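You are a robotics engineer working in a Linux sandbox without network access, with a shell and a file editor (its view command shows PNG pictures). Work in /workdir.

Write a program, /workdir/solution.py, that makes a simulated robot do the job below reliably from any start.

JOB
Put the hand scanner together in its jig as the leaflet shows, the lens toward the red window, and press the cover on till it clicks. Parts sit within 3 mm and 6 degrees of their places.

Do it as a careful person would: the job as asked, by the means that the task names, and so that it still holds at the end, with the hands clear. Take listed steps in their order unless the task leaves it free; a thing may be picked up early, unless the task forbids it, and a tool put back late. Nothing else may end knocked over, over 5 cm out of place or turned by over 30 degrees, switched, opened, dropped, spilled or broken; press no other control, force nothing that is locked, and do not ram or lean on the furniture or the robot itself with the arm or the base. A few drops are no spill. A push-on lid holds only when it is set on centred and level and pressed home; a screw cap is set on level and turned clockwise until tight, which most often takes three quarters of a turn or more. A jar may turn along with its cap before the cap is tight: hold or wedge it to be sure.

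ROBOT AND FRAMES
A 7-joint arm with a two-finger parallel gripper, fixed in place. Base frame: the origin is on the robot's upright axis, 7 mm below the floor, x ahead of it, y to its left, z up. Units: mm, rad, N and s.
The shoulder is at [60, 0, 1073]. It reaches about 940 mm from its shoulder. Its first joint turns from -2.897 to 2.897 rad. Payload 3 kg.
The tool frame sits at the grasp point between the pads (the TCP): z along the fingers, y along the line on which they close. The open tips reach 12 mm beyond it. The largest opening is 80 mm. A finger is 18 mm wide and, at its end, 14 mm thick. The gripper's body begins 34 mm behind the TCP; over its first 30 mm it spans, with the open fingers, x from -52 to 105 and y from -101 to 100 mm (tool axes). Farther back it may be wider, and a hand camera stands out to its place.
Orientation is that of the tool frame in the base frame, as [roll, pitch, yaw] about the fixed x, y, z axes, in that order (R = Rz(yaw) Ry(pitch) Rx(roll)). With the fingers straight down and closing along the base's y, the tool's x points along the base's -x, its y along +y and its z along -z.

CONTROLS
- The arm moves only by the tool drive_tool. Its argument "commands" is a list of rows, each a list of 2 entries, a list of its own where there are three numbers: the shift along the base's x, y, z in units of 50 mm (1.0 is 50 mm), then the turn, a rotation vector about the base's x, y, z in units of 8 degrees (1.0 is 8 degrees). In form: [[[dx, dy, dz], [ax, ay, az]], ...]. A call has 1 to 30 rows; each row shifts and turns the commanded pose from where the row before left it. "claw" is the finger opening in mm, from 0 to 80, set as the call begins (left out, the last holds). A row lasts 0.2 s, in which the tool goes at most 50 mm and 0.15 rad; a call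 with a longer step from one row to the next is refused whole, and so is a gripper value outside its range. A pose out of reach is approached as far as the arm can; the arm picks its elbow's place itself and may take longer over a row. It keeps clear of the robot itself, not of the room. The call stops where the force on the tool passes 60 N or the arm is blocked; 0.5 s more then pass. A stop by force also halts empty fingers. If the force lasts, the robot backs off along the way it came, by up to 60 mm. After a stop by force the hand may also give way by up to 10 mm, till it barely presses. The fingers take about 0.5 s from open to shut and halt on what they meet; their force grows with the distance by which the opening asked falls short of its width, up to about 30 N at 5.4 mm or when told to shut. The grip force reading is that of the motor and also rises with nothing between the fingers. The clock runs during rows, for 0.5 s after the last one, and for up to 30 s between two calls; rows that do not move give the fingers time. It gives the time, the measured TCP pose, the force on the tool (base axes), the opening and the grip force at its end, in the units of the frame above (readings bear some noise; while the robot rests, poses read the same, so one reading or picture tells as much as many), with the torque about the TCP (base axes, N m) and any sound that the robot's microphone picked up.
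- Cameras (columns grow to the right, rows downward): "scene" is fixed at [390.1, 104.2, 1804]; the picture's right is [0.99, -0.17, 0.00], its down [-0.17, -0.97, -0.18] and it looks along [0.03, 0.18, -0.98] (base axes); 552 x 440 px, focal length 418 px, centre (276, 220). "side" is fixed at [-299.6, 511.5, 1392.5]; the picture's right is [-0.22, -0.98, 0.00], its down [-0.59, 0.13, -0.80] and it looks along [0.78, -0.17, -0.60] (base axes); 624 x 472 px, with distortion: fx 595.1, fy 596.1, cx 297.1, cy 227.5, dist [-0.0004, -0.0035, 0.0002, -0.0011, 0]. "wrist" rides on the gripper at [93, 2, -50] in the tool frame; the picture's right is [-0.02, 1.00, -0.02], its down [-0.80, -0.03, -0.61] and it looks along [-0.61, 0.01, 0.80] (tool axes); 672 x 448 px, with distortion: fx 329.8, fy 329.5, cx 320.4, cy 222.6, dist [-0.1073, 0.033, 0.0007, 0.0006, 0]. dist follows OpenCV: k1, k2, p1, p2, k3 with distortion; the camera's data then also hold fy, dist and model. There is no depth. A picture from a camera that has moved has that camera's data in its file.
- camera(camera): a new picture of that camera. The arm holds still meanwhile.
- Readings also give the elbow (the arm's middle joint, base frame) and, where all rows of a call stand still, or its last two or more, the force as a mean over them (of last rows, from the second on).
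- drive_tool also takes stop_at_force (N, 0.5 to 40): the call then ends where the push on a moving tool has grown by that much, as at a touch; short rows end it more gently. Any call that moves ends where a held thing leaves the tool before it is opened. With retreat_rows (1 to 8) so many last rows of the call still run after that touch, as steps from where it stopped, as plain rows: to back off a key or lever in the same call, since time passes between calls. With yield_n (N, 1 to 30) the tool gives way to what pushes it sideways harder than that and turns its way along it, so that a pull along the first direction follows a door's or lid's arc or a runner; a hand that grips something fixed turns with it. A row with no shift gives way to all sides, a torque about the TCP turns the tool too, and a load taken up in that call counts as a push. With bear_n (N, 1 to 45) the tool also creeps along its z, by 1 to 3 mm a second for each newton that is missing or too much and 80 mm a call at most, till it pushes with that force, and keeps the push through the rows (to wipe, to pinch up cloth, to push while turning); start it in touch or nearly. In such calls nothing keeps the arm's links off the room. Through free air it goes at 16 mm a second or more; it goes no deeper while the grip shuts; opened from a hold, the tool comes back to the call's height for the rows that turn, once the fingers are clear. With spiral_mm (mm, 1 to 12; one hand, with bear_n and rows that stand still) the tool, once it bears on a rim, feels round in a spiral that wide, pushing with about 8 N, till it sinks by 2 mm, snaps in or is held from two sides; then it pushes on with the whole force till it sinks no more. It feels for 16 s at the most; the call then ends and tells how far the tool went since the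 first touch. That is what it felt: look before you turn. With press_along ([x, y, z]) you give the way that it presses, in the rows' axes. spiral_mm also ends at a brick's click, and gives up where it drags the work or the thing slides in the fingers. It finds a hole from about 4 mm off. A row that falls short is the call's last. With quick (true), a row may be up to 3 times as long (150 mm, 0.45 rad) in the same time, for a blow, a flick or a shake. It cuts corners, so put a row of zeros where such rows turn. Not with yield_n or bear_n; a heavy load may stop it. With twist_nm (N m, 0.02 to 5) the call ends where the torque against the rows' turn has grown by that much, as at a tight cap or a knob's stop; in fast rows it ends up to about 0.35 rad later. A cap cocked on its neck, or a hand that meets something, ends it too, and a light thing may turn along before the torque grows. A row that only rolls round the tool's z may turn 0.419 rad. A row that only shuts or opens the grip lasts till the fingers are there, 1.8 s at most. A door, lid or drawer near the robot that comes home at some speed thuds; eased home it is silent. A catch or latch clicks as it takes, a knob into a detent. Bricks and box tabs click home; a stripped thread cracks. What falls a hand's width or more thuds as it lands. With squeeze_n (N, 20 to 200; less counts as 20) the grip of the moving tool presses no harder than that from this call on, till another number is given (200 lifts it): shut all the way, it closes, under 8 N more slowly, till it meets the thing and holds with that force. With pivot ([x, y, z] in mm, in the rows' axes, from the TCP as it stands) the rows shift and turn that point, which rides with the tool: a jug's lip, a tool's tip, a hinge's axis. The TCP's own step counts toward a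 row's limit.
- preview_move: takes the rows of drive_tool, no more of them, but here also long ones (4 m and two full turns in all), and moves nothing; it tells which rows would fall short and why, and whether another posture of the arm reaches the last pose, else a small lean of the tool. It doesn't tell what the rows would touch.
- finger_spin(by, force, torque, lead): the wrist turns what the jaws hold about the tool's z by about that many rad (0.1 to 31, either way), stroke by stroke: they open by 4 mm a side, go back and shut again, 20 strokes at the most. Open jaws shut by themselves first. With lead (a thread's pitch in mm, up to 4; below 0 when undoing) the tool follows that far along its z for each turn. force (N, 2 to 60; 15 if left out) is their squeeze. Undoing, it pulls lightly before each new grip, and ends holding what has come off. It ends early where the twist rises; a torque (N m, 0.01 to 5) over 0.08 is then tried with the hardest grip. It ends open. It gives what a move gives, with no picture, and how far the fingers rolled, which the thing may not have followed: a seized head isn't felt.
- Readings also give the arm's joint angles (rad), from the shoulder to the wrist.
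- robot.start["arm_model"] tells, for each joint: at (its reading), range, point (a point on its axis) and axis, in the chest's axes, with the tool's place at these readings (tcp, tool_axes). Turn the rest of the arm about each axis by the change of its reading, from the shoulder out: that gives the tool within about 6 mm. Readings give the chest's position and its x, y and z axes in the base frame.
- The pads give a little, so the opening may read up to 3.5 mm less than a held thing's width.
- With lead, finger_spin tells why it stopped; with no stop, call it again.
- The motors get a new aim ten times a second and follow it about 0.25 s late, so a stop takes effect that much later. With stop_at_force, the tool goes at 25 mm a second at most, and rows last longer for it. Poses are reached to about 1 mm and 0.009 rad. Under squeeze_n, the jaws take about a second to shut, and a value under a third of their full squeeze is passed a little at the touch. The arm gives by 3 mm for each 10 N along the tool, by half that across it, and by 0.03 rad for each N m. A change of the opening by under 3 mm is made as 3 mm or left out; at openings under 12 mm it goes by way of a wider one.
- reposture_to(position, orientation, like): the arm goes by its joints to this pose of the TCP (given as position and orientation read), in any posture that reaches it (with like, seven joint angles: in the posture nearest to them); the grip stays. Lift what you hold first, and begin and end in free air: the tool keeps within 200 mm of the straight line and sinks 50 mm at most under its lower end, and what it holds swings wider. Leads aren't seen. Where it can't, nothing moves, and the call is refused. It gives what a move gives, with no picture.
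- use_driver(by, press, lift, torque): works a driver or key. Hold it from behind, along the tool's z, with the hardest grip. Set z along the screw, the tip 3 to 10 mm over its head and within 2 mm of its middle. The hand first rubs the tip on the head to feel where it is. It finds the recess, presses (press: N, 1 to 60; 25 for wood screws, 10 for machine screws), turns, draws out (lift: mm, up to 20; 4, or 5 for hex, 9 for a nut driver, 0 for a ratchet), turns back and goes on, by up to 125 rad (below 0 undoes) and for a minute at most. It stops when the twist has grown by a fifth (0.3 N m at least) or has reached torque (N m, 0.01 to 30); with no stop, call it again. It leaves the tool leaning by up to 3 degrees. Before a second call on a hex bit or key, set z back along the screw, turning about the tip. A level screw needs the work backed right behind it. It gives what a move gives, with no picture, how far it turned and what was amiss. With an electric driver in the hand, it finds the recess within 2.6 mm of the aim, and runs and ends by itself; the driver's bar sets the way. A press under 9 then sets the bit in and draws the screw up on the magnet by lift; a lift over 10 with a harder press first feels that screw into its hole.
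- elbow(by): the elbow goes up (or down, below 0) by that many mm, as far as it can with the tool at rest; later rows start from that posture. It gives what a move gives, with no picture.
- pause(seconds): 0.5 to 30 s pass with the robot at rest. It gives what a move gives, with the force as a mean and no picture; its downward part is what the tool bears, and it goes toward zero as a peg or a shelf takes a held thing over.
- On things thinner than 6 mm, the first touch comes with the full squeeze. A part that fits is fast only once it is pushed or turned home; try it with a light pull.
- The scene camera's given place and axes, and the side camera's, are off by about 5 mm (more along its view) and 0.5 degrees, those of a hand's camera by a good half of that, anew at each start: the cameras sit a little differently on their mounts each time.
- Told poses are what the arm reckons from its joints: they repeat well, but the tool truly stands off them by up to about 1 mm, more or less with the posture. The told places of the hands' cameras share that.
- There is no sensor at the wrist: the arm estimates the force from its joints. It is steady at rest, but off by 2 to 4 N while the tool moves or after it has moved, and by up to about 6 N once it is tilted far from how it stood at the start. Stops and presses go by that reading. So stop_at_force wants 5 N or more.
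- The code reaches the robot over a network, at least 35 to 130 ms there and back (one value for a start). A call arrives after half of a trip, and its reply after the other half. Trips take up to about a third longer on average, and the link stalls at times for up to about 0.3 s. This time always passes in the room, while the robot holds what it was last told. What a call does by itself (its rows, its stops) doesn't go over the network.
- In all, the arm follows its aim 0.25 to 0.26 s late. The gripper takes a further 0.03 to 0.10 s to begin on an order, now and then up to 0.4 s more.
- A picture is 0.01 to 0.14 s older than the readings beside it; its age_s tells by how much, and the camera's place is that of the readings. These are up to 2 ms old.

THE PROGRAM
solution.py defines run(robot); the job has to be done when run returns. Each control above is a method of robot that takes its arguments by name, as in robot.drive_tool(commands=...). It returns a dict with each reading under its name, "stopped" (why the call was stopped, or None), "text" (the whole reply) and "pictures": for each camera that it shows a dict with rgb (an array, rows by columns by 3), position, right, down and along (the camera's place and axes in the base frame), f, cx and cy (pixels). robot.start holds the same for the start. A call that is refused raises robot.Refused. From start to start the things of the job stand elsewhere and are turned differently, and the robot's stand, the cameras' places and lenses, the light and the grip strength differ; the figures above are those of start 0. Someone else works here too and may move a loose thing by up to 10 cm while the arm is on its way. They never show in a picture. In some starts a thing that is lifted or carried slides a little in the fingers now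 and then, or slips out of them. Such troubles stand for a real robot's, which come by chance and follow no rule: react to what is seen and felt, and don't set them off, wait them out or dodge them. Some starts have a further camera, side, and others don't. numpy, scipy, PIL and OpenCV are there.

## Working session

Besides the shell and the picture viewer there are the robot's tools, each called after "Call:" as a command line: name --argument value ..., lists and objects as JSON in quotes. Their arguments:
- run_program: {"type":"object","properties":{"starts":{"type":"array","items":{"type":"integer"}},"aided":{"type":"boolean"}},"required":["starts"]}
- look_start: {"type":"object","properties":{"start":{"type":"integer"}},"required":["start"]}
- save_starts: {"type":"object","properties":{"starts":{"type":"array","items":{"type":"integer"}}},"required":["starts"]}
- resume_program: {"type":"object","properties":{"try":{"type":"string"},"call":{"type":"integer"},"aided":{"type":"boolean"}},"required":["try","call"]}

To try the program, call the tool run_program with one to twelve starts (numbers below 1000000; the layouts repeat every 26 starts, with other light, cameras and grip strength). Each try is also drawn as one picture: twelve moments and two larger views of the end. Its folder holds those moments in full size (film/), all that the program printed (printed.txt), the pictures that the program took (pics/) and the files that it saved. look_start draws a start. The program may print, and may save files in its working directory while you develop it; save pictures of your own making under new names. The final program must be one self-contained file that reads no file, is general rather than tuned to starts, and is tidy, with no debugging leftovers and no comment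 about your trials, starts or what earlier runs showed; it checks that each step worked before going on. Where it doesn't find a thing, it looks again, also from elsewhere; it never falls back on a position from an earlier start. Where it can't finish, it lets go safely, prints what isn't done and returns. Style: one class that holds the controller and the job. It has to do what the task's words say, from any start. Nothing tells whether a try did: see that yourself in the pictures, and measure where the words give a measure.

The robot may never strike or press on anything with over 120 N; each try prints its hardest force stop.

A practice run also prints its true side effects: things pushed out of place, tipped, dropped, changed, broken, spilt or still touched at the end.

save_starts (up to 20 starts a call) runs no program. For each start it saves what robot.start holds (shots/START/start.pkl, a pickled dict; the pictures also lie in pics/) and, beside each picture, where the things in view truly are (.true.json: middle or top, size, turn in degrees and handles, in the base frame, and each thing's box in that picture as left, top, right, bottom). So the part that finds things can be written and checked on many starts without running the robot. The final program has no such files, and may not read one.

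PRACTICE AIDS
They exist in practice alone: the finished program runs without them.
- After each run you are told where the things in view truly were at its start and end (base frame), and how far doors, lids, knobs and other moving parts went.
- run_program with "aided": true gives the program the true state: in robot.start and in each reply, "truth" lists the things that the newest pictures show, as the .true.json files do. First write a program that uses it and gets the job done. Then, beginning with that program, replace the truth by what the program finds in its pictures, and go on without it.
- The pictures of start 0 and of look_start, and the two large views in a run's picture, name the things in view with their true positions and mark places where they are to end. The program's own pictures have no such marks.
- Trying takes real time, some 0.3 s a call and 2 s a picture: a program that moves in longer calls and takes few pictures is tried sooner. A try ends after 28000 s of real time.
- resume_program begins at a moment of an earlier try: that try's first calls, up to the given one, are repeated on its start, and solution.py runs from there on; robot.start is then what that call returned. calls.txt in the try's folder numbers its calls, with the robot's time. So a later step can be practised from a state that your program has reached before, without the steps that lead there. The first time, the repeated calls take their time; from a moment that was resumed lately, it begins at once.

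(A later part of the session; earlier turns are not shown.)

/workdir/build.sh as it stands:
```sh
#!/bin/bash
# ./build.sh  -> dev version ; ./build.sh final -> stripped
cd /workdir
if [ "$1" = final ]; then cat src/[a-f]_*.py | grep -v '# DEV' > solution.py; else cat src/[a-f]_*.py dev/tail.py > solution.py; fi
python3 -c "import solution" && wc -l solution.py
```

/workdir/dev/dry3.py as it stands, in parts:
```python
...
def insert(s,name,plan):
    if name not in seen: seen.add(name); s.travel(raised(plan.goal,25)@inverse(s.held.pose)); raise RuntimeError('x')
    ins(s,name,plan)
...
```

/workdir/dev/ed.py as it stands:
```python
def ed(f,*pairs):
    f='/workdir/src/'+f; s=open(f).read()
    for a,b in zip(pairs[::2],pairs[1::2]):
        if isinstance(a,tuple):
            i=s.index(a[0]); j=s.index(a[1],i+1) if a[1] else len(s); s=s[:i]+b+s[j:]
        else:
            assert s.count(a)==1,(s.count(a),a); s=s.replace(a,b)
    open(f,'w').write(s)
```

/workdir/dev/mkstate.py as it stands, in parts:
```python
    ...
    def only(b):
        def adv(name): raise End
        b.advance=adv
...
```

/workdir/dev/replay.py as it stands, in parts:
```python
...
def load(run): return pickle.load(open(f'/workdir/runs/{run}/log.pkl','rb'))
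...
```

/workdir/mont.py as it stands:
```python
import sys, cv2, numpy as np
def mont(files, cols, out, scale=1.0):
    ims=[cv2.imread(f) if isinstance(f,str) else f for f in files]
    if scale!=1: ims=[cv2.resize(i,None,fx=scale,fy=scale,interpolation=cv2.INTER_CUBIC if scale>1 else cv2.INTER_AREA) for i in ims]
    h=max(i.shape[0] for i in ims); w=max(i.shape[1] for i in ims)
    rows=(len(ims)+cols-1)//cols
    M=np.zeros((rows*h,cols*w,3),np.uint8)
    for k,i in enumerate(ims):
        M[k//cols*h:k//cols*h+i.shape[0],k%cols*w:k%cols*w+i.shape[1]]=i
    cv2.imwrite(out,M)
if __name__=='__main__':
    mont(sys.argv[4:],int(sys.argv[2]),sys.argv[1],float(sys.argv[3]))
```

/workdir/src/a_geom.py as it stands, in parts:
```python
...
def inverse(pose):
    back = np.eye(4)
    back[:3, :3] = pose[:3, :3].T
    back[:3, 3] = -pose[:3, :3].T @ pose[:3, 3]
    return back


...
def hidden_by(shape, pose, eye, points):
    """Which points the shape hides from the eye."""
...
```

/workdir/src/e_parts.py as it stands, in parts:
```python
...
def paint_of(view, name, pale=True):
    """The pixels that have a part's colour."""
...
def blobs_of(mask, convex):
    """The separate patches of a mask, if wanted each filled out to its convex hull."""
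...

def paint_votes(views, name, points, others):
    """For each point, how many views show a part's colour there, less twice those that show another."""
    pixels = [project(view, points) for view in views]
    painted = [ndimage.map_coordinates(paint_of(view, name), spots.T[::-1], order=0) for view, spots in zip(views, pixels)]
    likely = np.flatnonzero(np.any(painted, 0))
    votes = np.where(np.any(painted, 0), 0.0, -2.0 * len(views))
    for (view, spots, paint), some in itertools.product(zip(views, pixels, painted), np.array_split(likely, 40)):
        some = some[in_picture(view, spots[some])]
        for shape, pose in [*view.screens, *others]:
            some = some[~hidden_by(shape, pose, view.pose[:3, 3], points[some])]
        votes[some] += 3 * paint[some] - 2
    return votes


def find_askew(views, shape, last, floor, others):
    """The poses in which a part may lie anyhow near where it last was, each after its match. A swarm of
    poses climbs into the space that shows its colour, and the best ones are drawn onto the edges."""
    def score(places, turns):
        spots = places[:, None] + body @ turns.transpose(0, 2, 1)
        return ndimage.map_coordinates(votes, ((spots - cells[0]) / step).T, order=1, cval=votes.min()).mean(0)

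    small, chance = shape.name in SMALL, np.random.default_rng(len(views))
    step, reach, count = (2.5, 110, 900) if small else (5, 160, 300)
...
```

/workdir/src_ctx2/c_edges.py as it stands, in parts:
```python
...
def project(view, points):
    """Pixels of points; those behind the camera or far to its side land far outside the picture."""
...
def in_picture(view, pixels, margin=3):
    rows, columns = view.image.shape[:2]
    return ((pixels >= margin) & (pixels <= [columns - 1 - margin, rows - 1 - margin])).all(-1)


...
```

Call:
run_program --starts '[4,0]' --aided true

```text
start 4: the program ran to its end; ended at 1217 s after 581 calls; force stops 0; side effects: none; picture: runs/022_start4/film.png
truly, at the start (base frame, mm): lower scanner shell middle [367.0, 605.0, 761.0], turned 44.0 degrees; silver scan module middle [384.0, 784.0, 764.0], turned -169.0 degrees; blue battery pack middle [780.0, 298.0, 764.0], turned 1.0 degrees; red scanner window middle [586.0, 174.0, 769.0], turned 50.0 degrees; green circuit board middle [694.0, 231.0, 755.0], turned -92.0 degrees; teal scanner trigger middle [302.0, 756.0, 759.0], turned 97.0 degrees; scanner cover middle [530.0, 289.0, 758.0], turned -64.0 degrees; button tin middle [579.0, -99.0, 757.0], turned 1.0 degrees; shoelace pack middle [698.0, 7.0, 757.0], turned -3.0 degrees; brown order box inner wall middle [690.0, -139.0, 749.0], turned to -0.0 degrees (shut 90.0, open 0.0)
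truly, at the end (base frame, mm): lower scanner shell middle [456.0, 449.0, 769.0], turned -53.0 degrees; silver scan module middle [516.0, 461.0, 774.0], turned -53.0 degrees; blue battery pack middle [406.0, 452.0, 775.0], turned 114.0 degrees; red scanner window middle [532.0, 440.0, 775.0], turned -54.0 degrees; green circuit board middle [489.0, 494.0, 781.0], turned -53.0 degrees; teal scanner trigger middle [459.0, 458.0, 776.0], turned -67.0 degrees; scanner cover middle [456.0, 449.0, 788.0], turned -53.0 degrees; scanner leaflet middle [610.0, 541.0, 897.0], turned -52.0 degrees; light switch rocker middle [800.0, 395.0, 1200.0], turned to 7.0 degrees (shut -7.0, open 7.0)
truly, parts that move: brown order box inner wall turns from 90 (shut) to 0 (open) degrees: -0 at the start, -0 to -0 on the way, -0 at the end; brown order box front wall turns from 90 (shut) to 0 (open) degrees: -0 at the start, -0 to -0 on the way, -0 at the end; brown order box right front ear turns from 90 (shut) to 0 (open) degrees: -0 at the start, -0 to -0 on the way, -0 at the end; brown order box wall top turns from 90 (shut) to 0 (open) degrees: -0 at the start, -0 to -0 on the way, -0 at the end; brown order box left front ear turns from 90 (shut) to 0 (open) degrees: -0 at the start, -0 to -0 on the way, -0 at the end; light switch rocker turns from -7 (shut) to 7 (open) degrees: 7 at the start, 7 to 7 on the way, 7 at the end
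Trouble: TEST drop of the shell over the shell.
Trouble: TEST drop of the module over the shell.
Trouble: TEST drop of the window over the shell.
Trouble: TEST drop of the board over the shell.
Trouble: TEST drop of the battery over the shell.
Trouble: TEST drop of the trigger over the shell.
Trouble: TEST drop of the cover over the shell.
Trouble: the hand met something on its way to the cover.
Trouble: the hand met something on its way to the cover.
Trouble: the hand met something on its way to the cover.
Trouble: the hand met something on its way to the cover.
Trouble: the hand met something on its way to the cover.
Trouble: the hand met something on its way to the cover.
Trouble: the hand met something on its way to the cover.
Trouble: the hand met something on its way to the cover.
Done: the scanner is together.

start 0: the program ran to its end; ended at 632 s after 211 calls; force stops 0; side effects: none; picture: runs/022_start0/film.png
truly, at the start (base frame, mm): lower scanner shell middle [388.0, 549.0, 761.0], turned 58.0 degrees; silver scan module middle [321.0, 704.0, 764.0], turned 120.0 degrees; blue battery pack middle [209.0, 621.0, 764.0], turned 11.0 degrees; red scanner window middle [694.0, 178.0, 769.0], turned 50.0 degrees; green circuit board middle [750.0, 72.0, 755.0], turned 87.0 degrees; teal scanner trigger middle [633.0, 170.0, 759.0], turned 177.0 degrees; scanner cover middle [627.0, 303.0, 758.0], turned -38.0 degrees; scanner leaflet middle [617.0, 581.0, 893.0], turned -43.0 degrees
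truly, at the end (base frame, mm): lower scanner shell middle [526.0, 430.0, 769.0], turned -43.0 degrees; silver scan module middle [561.0, 467.0, 781.0], turned -43.0 degrees; blue battery pack middle [209.0, 621.0, 764.0], turned 11.0 degrees; red scanner window middle [694.0, 178.0, 769.0], turned 50.0 degrees; green circuit board middle [750.0, 72.0, 755.0], turned 87.0 degrees; teal scanner trigger middle [633.0, 170.0, 759.0], turned 177.0 degrees; scanner cover middle [627.0, 303.0, 758.0], turned -38.0 degrees; shoelace pack middle [874.0, 21.0, 770.0], turned -11.0 degrees; light switch rocker middle [874.0, 437.0, 1200.0], turned to 7.0 degrees (shut -7.0, open 7.0); button tin middle [710.0, -75.0, 756.0], turned -18.0 degrees; brown order box left front ear middle [985.0, -60.0, 749.0], turned to -0.0 degrees (shut 90.0, open 0.0); brown order box inner wall middle [857.0, -108.0, 749.0], turned to -0.0 degrees (shut 90.0, open 0.0); brown order box wall top middle [878.0, -128.0, 749.0], turned to -0.0 degrees (shut 90.0, open 0.0); brown order box front wall middle [900.0, -149.0, 749.0], turned to -0.0 degrees (shut 90.0, open 0.0); scanner leaflet middle [617.0, 581.0, 893.0], turned -43.0 degrees
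truly, parts that move: brown order box inner wall turns from 90 (shut) to 0 (open) degrees: -0 at the start, -0 to -0 on the way, -0 at the end; brown order box wall top turns from 90 (shut) to 0 (open) degrees: -0 at the start, -0 to -0 on the way, -0 at the end; brown order box front wall turns from 90 (shut) to 0 (open) degrees: -0 at the start, -0 to -0 on the way, -0 at the end; brown order box left front ear turns from 90 (shut) to 0 (open) degrees: -0 at the start, -0 to -0 on the way, -0 at the end; brown order box right front ear turns from 90 (shut) to 0 (open) degrees: -0 at the start, -0 to -0 on the way, -0 at the end; light switch rocker turns from -7 (shut) to 7 (open) degrees: 7 at the start, 7 to 7 on the way, 7 at the end; brown order box left side turns from 90 (shut) to 0 (open) degrees: 0 at the start, 0 to 0 on the way, 0 at the end
Trouble: TEST drop of the shell over the shell.
Trouble: TEST drop of the module over the shell.
Trouble: the module is nowhere to be seen.
Trouble: the module is nowhere to be seen.
Trouble: the module is nowhere to be seen.
Not done: module, window, board, battery, trigger, cover not in place.
```

```bash
cd /workdir; grep "found\|aside\|TEST\|PLAN\|tight\|cpu\|leaflet" runs/022_start4/say.txt | awk '$1>30 || /leaflet/' | awk '{k=$1 $2 $3; if(k!=p && l) print l; p=k; l=$0} END{print l}' | cut -c1-110; grep "found" runs/022_start0/say.txt | awk '$1>60' | head -7;  grep "found" runs/022_start0/say.txt | awk '$1>60 {print $1}' | uniq | head -2; cd dev; export OMP_NUM_THREADS=1 OPENBLAS_NUM_THREADS=1; python3 fnd.py $(grep "found" ../runs/022_start0/say.txt | awk '$1>70 {print $1}' | uniq | head -2 | sed 's/^/022_0:module:/') > /dev/null
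```

```text
27 leaflet err [2.6 4.1 -0.7] 4.00 0.77
27 bench [-418.0 -141.0 419.0 241.0] leaflet [20.4 112.7] 437.00 tray [323.6 -50.8]
40 TROUBLE TEST drop of the shell over the shell
47 found shell 0.76 1 [true [0.8 -0.4 0.3] -0.4 12] 11.80
47 PLAN shell 0.87 39.90 57.90 0 [-22.0 5.4 17.9] 0.00 -103.80
72 aside module 12.34 [-252.9 5.2 -0.0] 23.68 False 40.22 0.00
95 found module 0.80 0 [true [0.1 -1.2 -0.7] -0.8 0] 0.32
95 PLAN module 2.58 36.08 54.08 0 [2.4 -2.6 31.3] 0.00 89.79
110 TROUBLE TEST drop of the module over the shell
117 found module 0.78 2 [true [0.6 -1.1 -0.5] -4.7 37] 35.87
117 PLAN module 4.02 36.08 54.08 0 [2.4 -4.3 35.2] 20.00 89.81
143 PLAN window 6.32 2.60 20.60 8.47 [0.0 0.0 40.3] 0.00 90.03
158 TROUBLE TEST drop of the window over the shell
165 found window 0.98 0 [true [0.4 -1.1 -0.2] -0.3 0] 0.15
165 PLAN window 6.32 2.60 20.60 8.47 [0.0 0.0 40.3] 0.00 90.03
193 PLAN board 5.49 12.66 30.66 0 [0.0 -1.9 16.8] 0.00 90.05
205 TROUBLE TEST drop of the board over the shell
212 found board 0.90 0 [true [0.5 -0.9 -0.5] -0.3 0] 0.37
212 PLAN board 5.64 12.66 23.66 0 [0.0 -1.9 16.8] 0.00 90.05
235 PLAN battery 8.36 17.61 35.61 0 [-0.0 -23.9 37.7] 30.00 76.19
249 TROUBLE TEST drop of the battery over the shell
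256 found battery 0.92 1 [true [-0.2 -0.4 -0.2] 0.4 70] 69.00
256 PLAN battery 21.23 61.06 79.06 0 [-10.7 0.0 35.8] 30.00 166.23
300 PLAN trigger 10.57 31.23 49.23 0 [9.7 -0.5 27.2] 0.00 83.33
313 TROUBLE TEST drop of the trigger over the shell
320 found trigger 0.88 0 [true [0.4 -1.2 -0.3] 0.6 0] 0.51
320 aside trigger 11.94 [-133.3 60.5 -0.0] 19.60 True 9.62 0.00
343 found trigger 0.91 0 [true [1.2 -1.2 -0.7] 0.6 0] 0.54
343 PLAN trigger 3.49 19.60 37.60 0 [17.3 -5.9 27.2] 0.00 166.06
386 PLAN cover 1.89 39.90 57.90 0 [-26.8 -14.0 15.9] 0.00 -103.82
398 TROUBLE TEST drop of the cover over the shell
406 found cover 0.80 1 [true [0.4 -0.5 0.1] -4.6 33] 33.35
410 aside cover 4.11 [-254.7 -11.1 -0.4] 39.90 False 33.35 0.00
417 aside cover 4.13 [-254.9 -10.7 -0.4] 39.90 False 33.58 0.00
425 aside cover 4.80 [-255.0 -11.3 -0.4] 50.31 False 26.44 0.00
432 aside cover 4.79 [-255.0 -11.3 -0.4] 50.31 False 26.28 0.00
440 aside cover 4.92 [-254.8 -10.8 -0.4] 39.90 False 32.58 0.00
447 aside cover 4.88 [-254.8 -10.8 -0.4] 39.90 False 32.32 0.00
455 aside cover 5.13 [-254.7 -11.1 -0.4] 39.90 False 29.93 0.00
462 aside cover 5.20 [-254.7 -11.1 -0.4] 39.90 False 30.81 0.00
470 aside cover 5.59 [-255.0 -10.7 -0.4] 50.31 False 16.55 0.00
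496 found cover 0.88 0 [true [0.4 -1.2 -0.3] -0.1 0] 0.25
496 PLAN trigger 5.02 19.60 37.60 0 [17.3 -5.9 27.2] 0.00 166.19
538 PLAN cover 1.89 39.90 57.90 0 [-26.8 -14.0 15.9] 0.00 76.23
581 cpu 273.43
91 found module 0.34 0 [true [15.5 1.8 -10.4] 0.2 53] 0.22
91 found module 0.34 1 [true [15.5 1.8 -10.4] 0.2 53] 0.22
91 found module 0.34 2 [true [15.5 1.8 -10.4] 0.2 53] 0.22
98 found module 0.34 0 [true [24.9 9.5 -14.1] -1.6 53] 90.20
98 found module 0.34 1 [true [24.9 9.5 -14.1] -1.6 53] 90.20
98 found module 0.34 2 [true [24.9 9.5 -14.1] -1.6 53] 90.20
102 found module 0.36 0 [true [-0.4 18.3 -15.4] 145.1 53] 90.10
91
98
```

View /workdir/v/a.png

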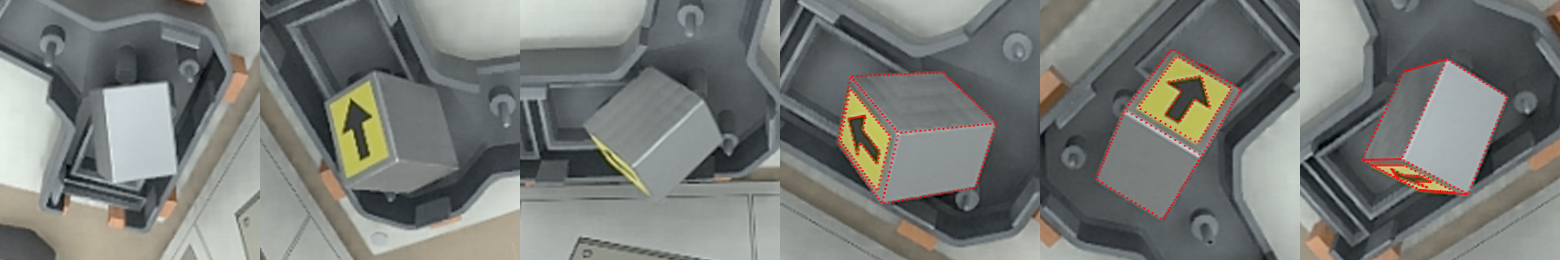

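```bash
cd /workdir; cat > /tmp/e9.py <<'E'
import sys; sys.path.insert(0,'dev')
from ed import ed
ed('e_parts.py',
("def paint_votes","def find_askew"),
'''def paint_votes(views, name, points, others):
    """For each point, how many views show a part's colour there, less a penalty for those that show
    another. The module's label shows from one side only."""
    against, ballots = 0.4 if name == 'module' else 2.0, []
    for view in views:
        mask, pixels = paint_of(view, name), project(view, points)
        if name in ('module', 'board', 'battery'):
            mask = sum(blobs_of(mask, True), np.uint8(mask)) > 0
        ballots.append((view, pixels, ndimage.map_coordinates(mask, pixels.T[::-1], order=0)))
    likely = np.any([painted for _, _, painted in ballots], 0)
    votes = np.where(likely, 0, -against * len(views))
    for (view, pixels, painted), some in itertools.product(ballots, np.array_split(np.flatnonzero(likely), 40)):
        some = some[in_picture(view, pixels[some])]
        for shape, pose in [*view.screens, *others]:
            some = some[~hidden_by(shape, pose, view.pose[:3, 3], points[some])]
        votes[some] += np.where(painted[some], 1, -against)
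    return votes


''')
E
python3 /tmp/e9.py; ./build.sh; cd dev; export OMP_NUM_THREADS=1 OPENBLAS_NUM_THREADS=1; python3 fnd.py 022_0:module:91 022_0:module:98+ 022_4:module:117 022_4:battery:256 021_4:window:169 022_4:cover:406; cat > t20.py <<'E'
from replay import *
L=load('022_start4'); J=inverse(L['jig'])
for n,(c,k,o) in enumerate(L['calls'],1):
    if 410<n<480 and c=='drive_tool' and o['stopped']:
        p=L['calls'][n-2][2]; print(n,o['stopped'][:17],len(k['commands']),(np.array(o['position'])-p['position']),o['grip_width'],o['contact_force'],o['moment'])
E
python3 t20.py; awk '$1>404 && $1<426' ../runs/022_start4/say.txt | grep -v still | cut -c1-120
```

```text
1890 solution.py
022_0:module:91
   0.34 0 [true [15.5 1.8 -10.4] 0.2 53] 0.22 3s
   0.34 1 [true [15.5 1.8 -10.4] 0.2 53] 0.22 7s
   0.34 2 [true [15.5 1.8 -10.4] 0.2 53] 0.22 15s
022_0:module:98+
   0.34 0 [true [24.9 9.5 -14.1] -1.6 53] 90.20 14s
   0.34 1 [true [24.9 9.5 -14.1] -1.6 53] 90.20 25s
   0.80 2 [true [-0.0 -0.2 -0.7] 10.3 53] 53.31 37s
022_4:module:117
   0.38 0 [true [-325.9 311.7 -24.8] -161.2 37] 0.18 6s
   0.38 1 [true [-325.9 311.7 -24.8] -161.2 37] 0.18 10s
   0.77 2 [true [0.5 -1.2 -0.4] -5.4 37] 36.08 17s
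022_4:battery:256
   0.48 0 [true [6.2 -6.6 -11.4] -179.1 70] 2.01 2s
   0.92 1 [true [-0.2 -0.4 -0.2] -179.9 70] 110.91 6s
021_4:window:169
   0.41 0 [true [5.3 1.3 -7.6] 49.5 75] 88.92 2s
   0.78 1 [true [-0.0 0.1 0.1] 156.7 75] 70.67 5s
022_4:cover:406
   0.27 0 [true [-34.1 52.5 -11.2] 83.1 33] 179.15 2s
   0.80 1 [true [0.4 -0.5 0.1] -4.6 33] 33.35 7s
416 stopped in row 4: 8 [ 0.   0.1 -8.9] 57.9 [4.5, 0.8, 1.3] [-0.18, 0.29, 0.27]
424 stopped in row 3: 8 [-0.1  0.1 -7.6] 57.9 [1.7, -1.7, 0.0] [-0.12, 0.23, 0.17]
431 stopped in row 4: 8 [-0.3  0.5 -8.8] 68.0 [2.5, 2.2, 2.2] [-0.38, 0.32, 0.09]
439 stopped in row 5: 8 [  0.2  -0.1 -11.4] 68.0 [4.3, 0.8, 3.9] [-0.27, 0.44, 0.21]
446 stopped in row 3: 8 [-0.4 -0.2 -7.4] 57.9 [-0.1, 0.3, 1.7] [-0.21, -0.07, 0.13]
454 stopped in row 4: 8 [ -0.7   0.7 -11.3] 57.9 [1.1, 2.4, 2.1] [-0.31, 0.03, 0.18]
461 stopped in row 4: 8 [ -1.   -0.6 -10.5] 57.9 [3.2, 1.4, 1.9] [-0.3, 0.31, 0.17]
469 stopped in row 3: 8 [ 0.2 -0.2 -7.9] 57.9 [2.1, 0.5, 0.7] [-0.14, 0.23, 0.14]
406 found cover 0.27 0 [true [-34.1 52.5 -11.2] 82.5 33] 179.14
406 found cover 0.80 1 [true [0.4 -0.5 0.1] -4.6 33] 33.35
410 refit shell 0.71 0.73 [0.2 -0.1 0.2] 0.10 spill 0.00
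410 out of sight module
410 out of sight window
410 refit board 0.85 0.57 [-0.0 -0.2 0.5] 0.35 spill 0.00
410 refit battery 0.90 0.98 [0.2 -0.1 0.4] 0.45 spill 0.03
410 refit trigger 0.80 1.00 [0.4 -0.6 1.3] 4.99 spill 0.00
410 aside cover 4.11 [-254.7 -11.1 -0.4] 39.90 False 33.35 0.00
412 refit cover 0.82 0.92 [0.0 0.2 0.1] 33.48 spill 0.00
414 refit cover 0.81 0.91 [0.0 -0.0 -0.1] 33.58 spill 0.00
416 TROUBLE the hand met something on its way to the cover
417 aside cover 4.13 [-254.9 -10.7 -0.4] 39.90 False 33.58 0.00
420 refit cover 0.79 0.97 [0.4 -0.1 -0.2] 33.98 spill 0.00
422 refit cover 0.80 0.98 [0.2 0.4 -0.6] 34.45 spill 0.00
424 TROUBLE the hand met something on its way to the cover
425 aside cover 4.80 [-255.0 -11.3 -0.4] 50.31 False 26.44 0.00
```

View /workdir/v/a.png

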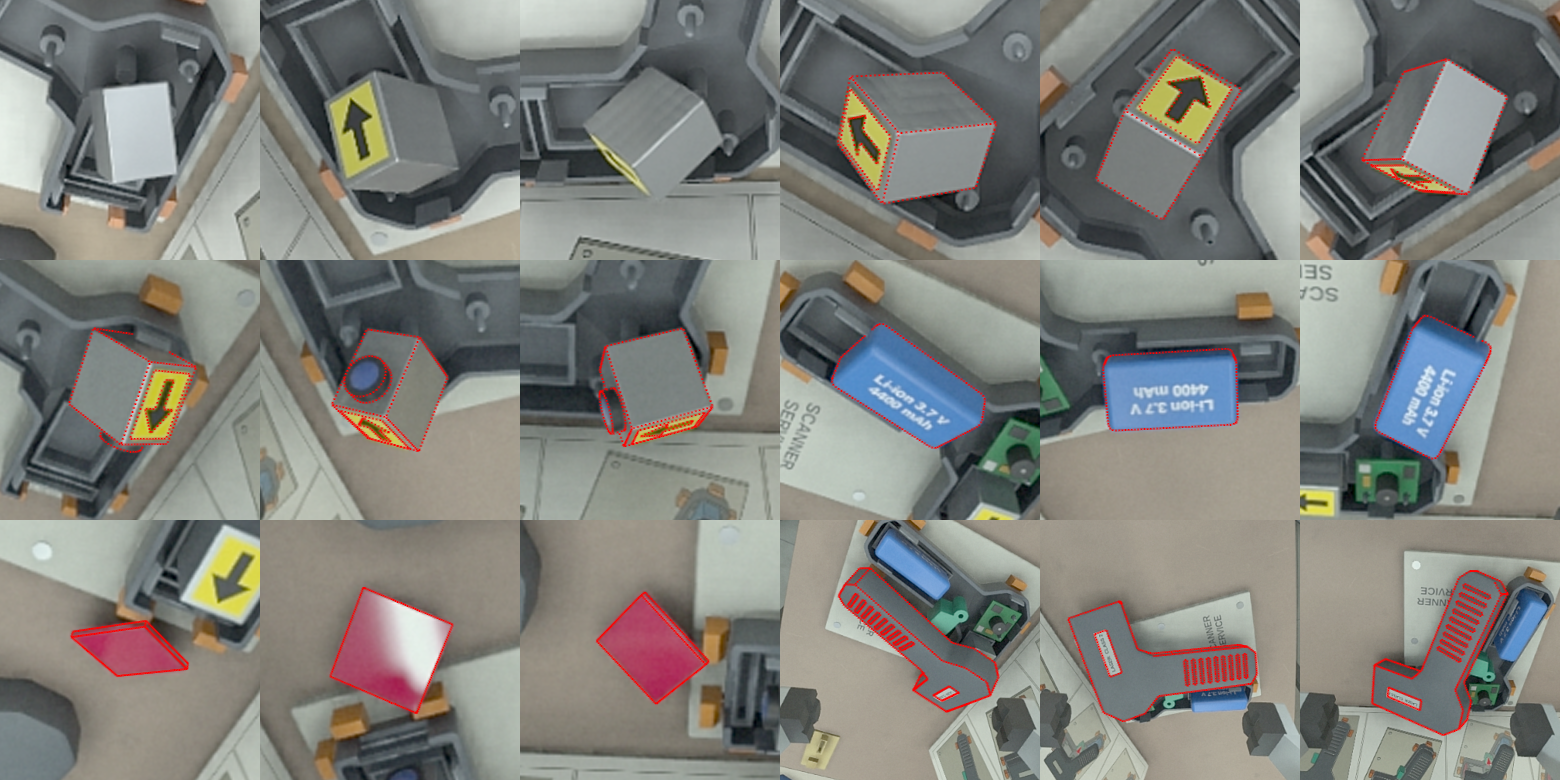

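```bash
cd /workdir; wc -l src/*.py; grep -n "    def \|^def \|^class " src/f_job.py
```

```text
   218 src/a_geom.py
   115 src/b_draw.py
   190 src/c_edges.py
    84 src/d_find.py
   393 src/e_parts.py
   817 src/f_job.py
  1817 total
5:class Assembler:
8:    def __init__(self, robot):
22:    def listen(self, reply):
26:    def note(self, reply):
32:    def tool(self):
36:    def force(self):
39:    def posture(self, tool):
46:    def steps(start, end, stride):
51:    def follow(self, aims, settle=0, **options):
73:    def shift(self, by, stride=30, **options):
76:    def move(self, goal, stride=30, **options):
80:    def centre(self, goal, carried=UPRIGHT):
88:    def sink(self, depth, force):
95:    def touch(self, point):
100:    def set_claw(self, opening):
103:    def wrist(self, tool):
108:    def strain(self, tool):
125:    def things(self, *left_out):
131:    def fingers(tool, opening, shape=FINGER):
134:    def limbs(self, tool):
137:    def room_at(self, tool, opening):
144:    def route(self, corners, opening, ends, reach):
147:        def fits(tool, margin=0):
164:    def travel(self, goal, **options):
191:    def rise(self):
198:    def snap(self):
205:    def develop(self, view):
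219:    def look_at(self, point, distance, heading=0.0, tilt=0.65):
230:    def find_jig(self):
232:        def glances():
250:    def survey(self):
284:    def feel_height(self, views):
300:    def floor(self, point):
309:    def screens(self, name):
312:    def forget(self, name):
315:    def take_stock(self, views):
330:    def find(self, name, views):
333:        def rated(match, pose):
358:    def search(self, *wanted):
360:        def look_round(spot, distance, headings, tilt=0.6):
373:    def refit(self, name, views, slack=LEANING, fresh=1):
398:    def in_slot(self, pose):
405:    def fit_held(self, view, before):
428:    def refit_held(self, view):
450:    def seats(self, name):
457:    def seated(self, name, above=0.0):
467:    def crowding(self, tool, openings, things):
483:    def closes_freely(self, name, grip, tool):
489:    def transfers(self, name, grips, start, goal, count=1, bare=False):
491:        def ease(grip, lean):
519:    def plan_home(self, name, start):
523:    def free_spots(self, name, pose):
538:    def plan_place(self, name, rest, plans, onward):
541:        def cost_at(goal, plan):
560:    def plan_aside(self, name):
563:        def turnings(start, rest, count=1):
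567:        def onward(rests):
571:        def stages():
587:    def in_the_way(self, name):
595:    def pick(self, name, plan):
633:    def let_go(self):
642:    def lower(self, goal, depth, beyond=6):
651:    def height_over(self, goal):
654:    def set_aside(self, name):
665:    def insert(self, name, plan):
692:    def inspect(self, name):
698:    def right_window(self):
714:    def press(self, name):
732:    def done(self, name):
737:    def ready_for_cover(self):
746:    def advance(self, name):
773:    def back_off(self):
786:    def put_down(self):
794:    def attempt(self, step, *arguments):
804:    def work(self):
816:def run(robot):
```

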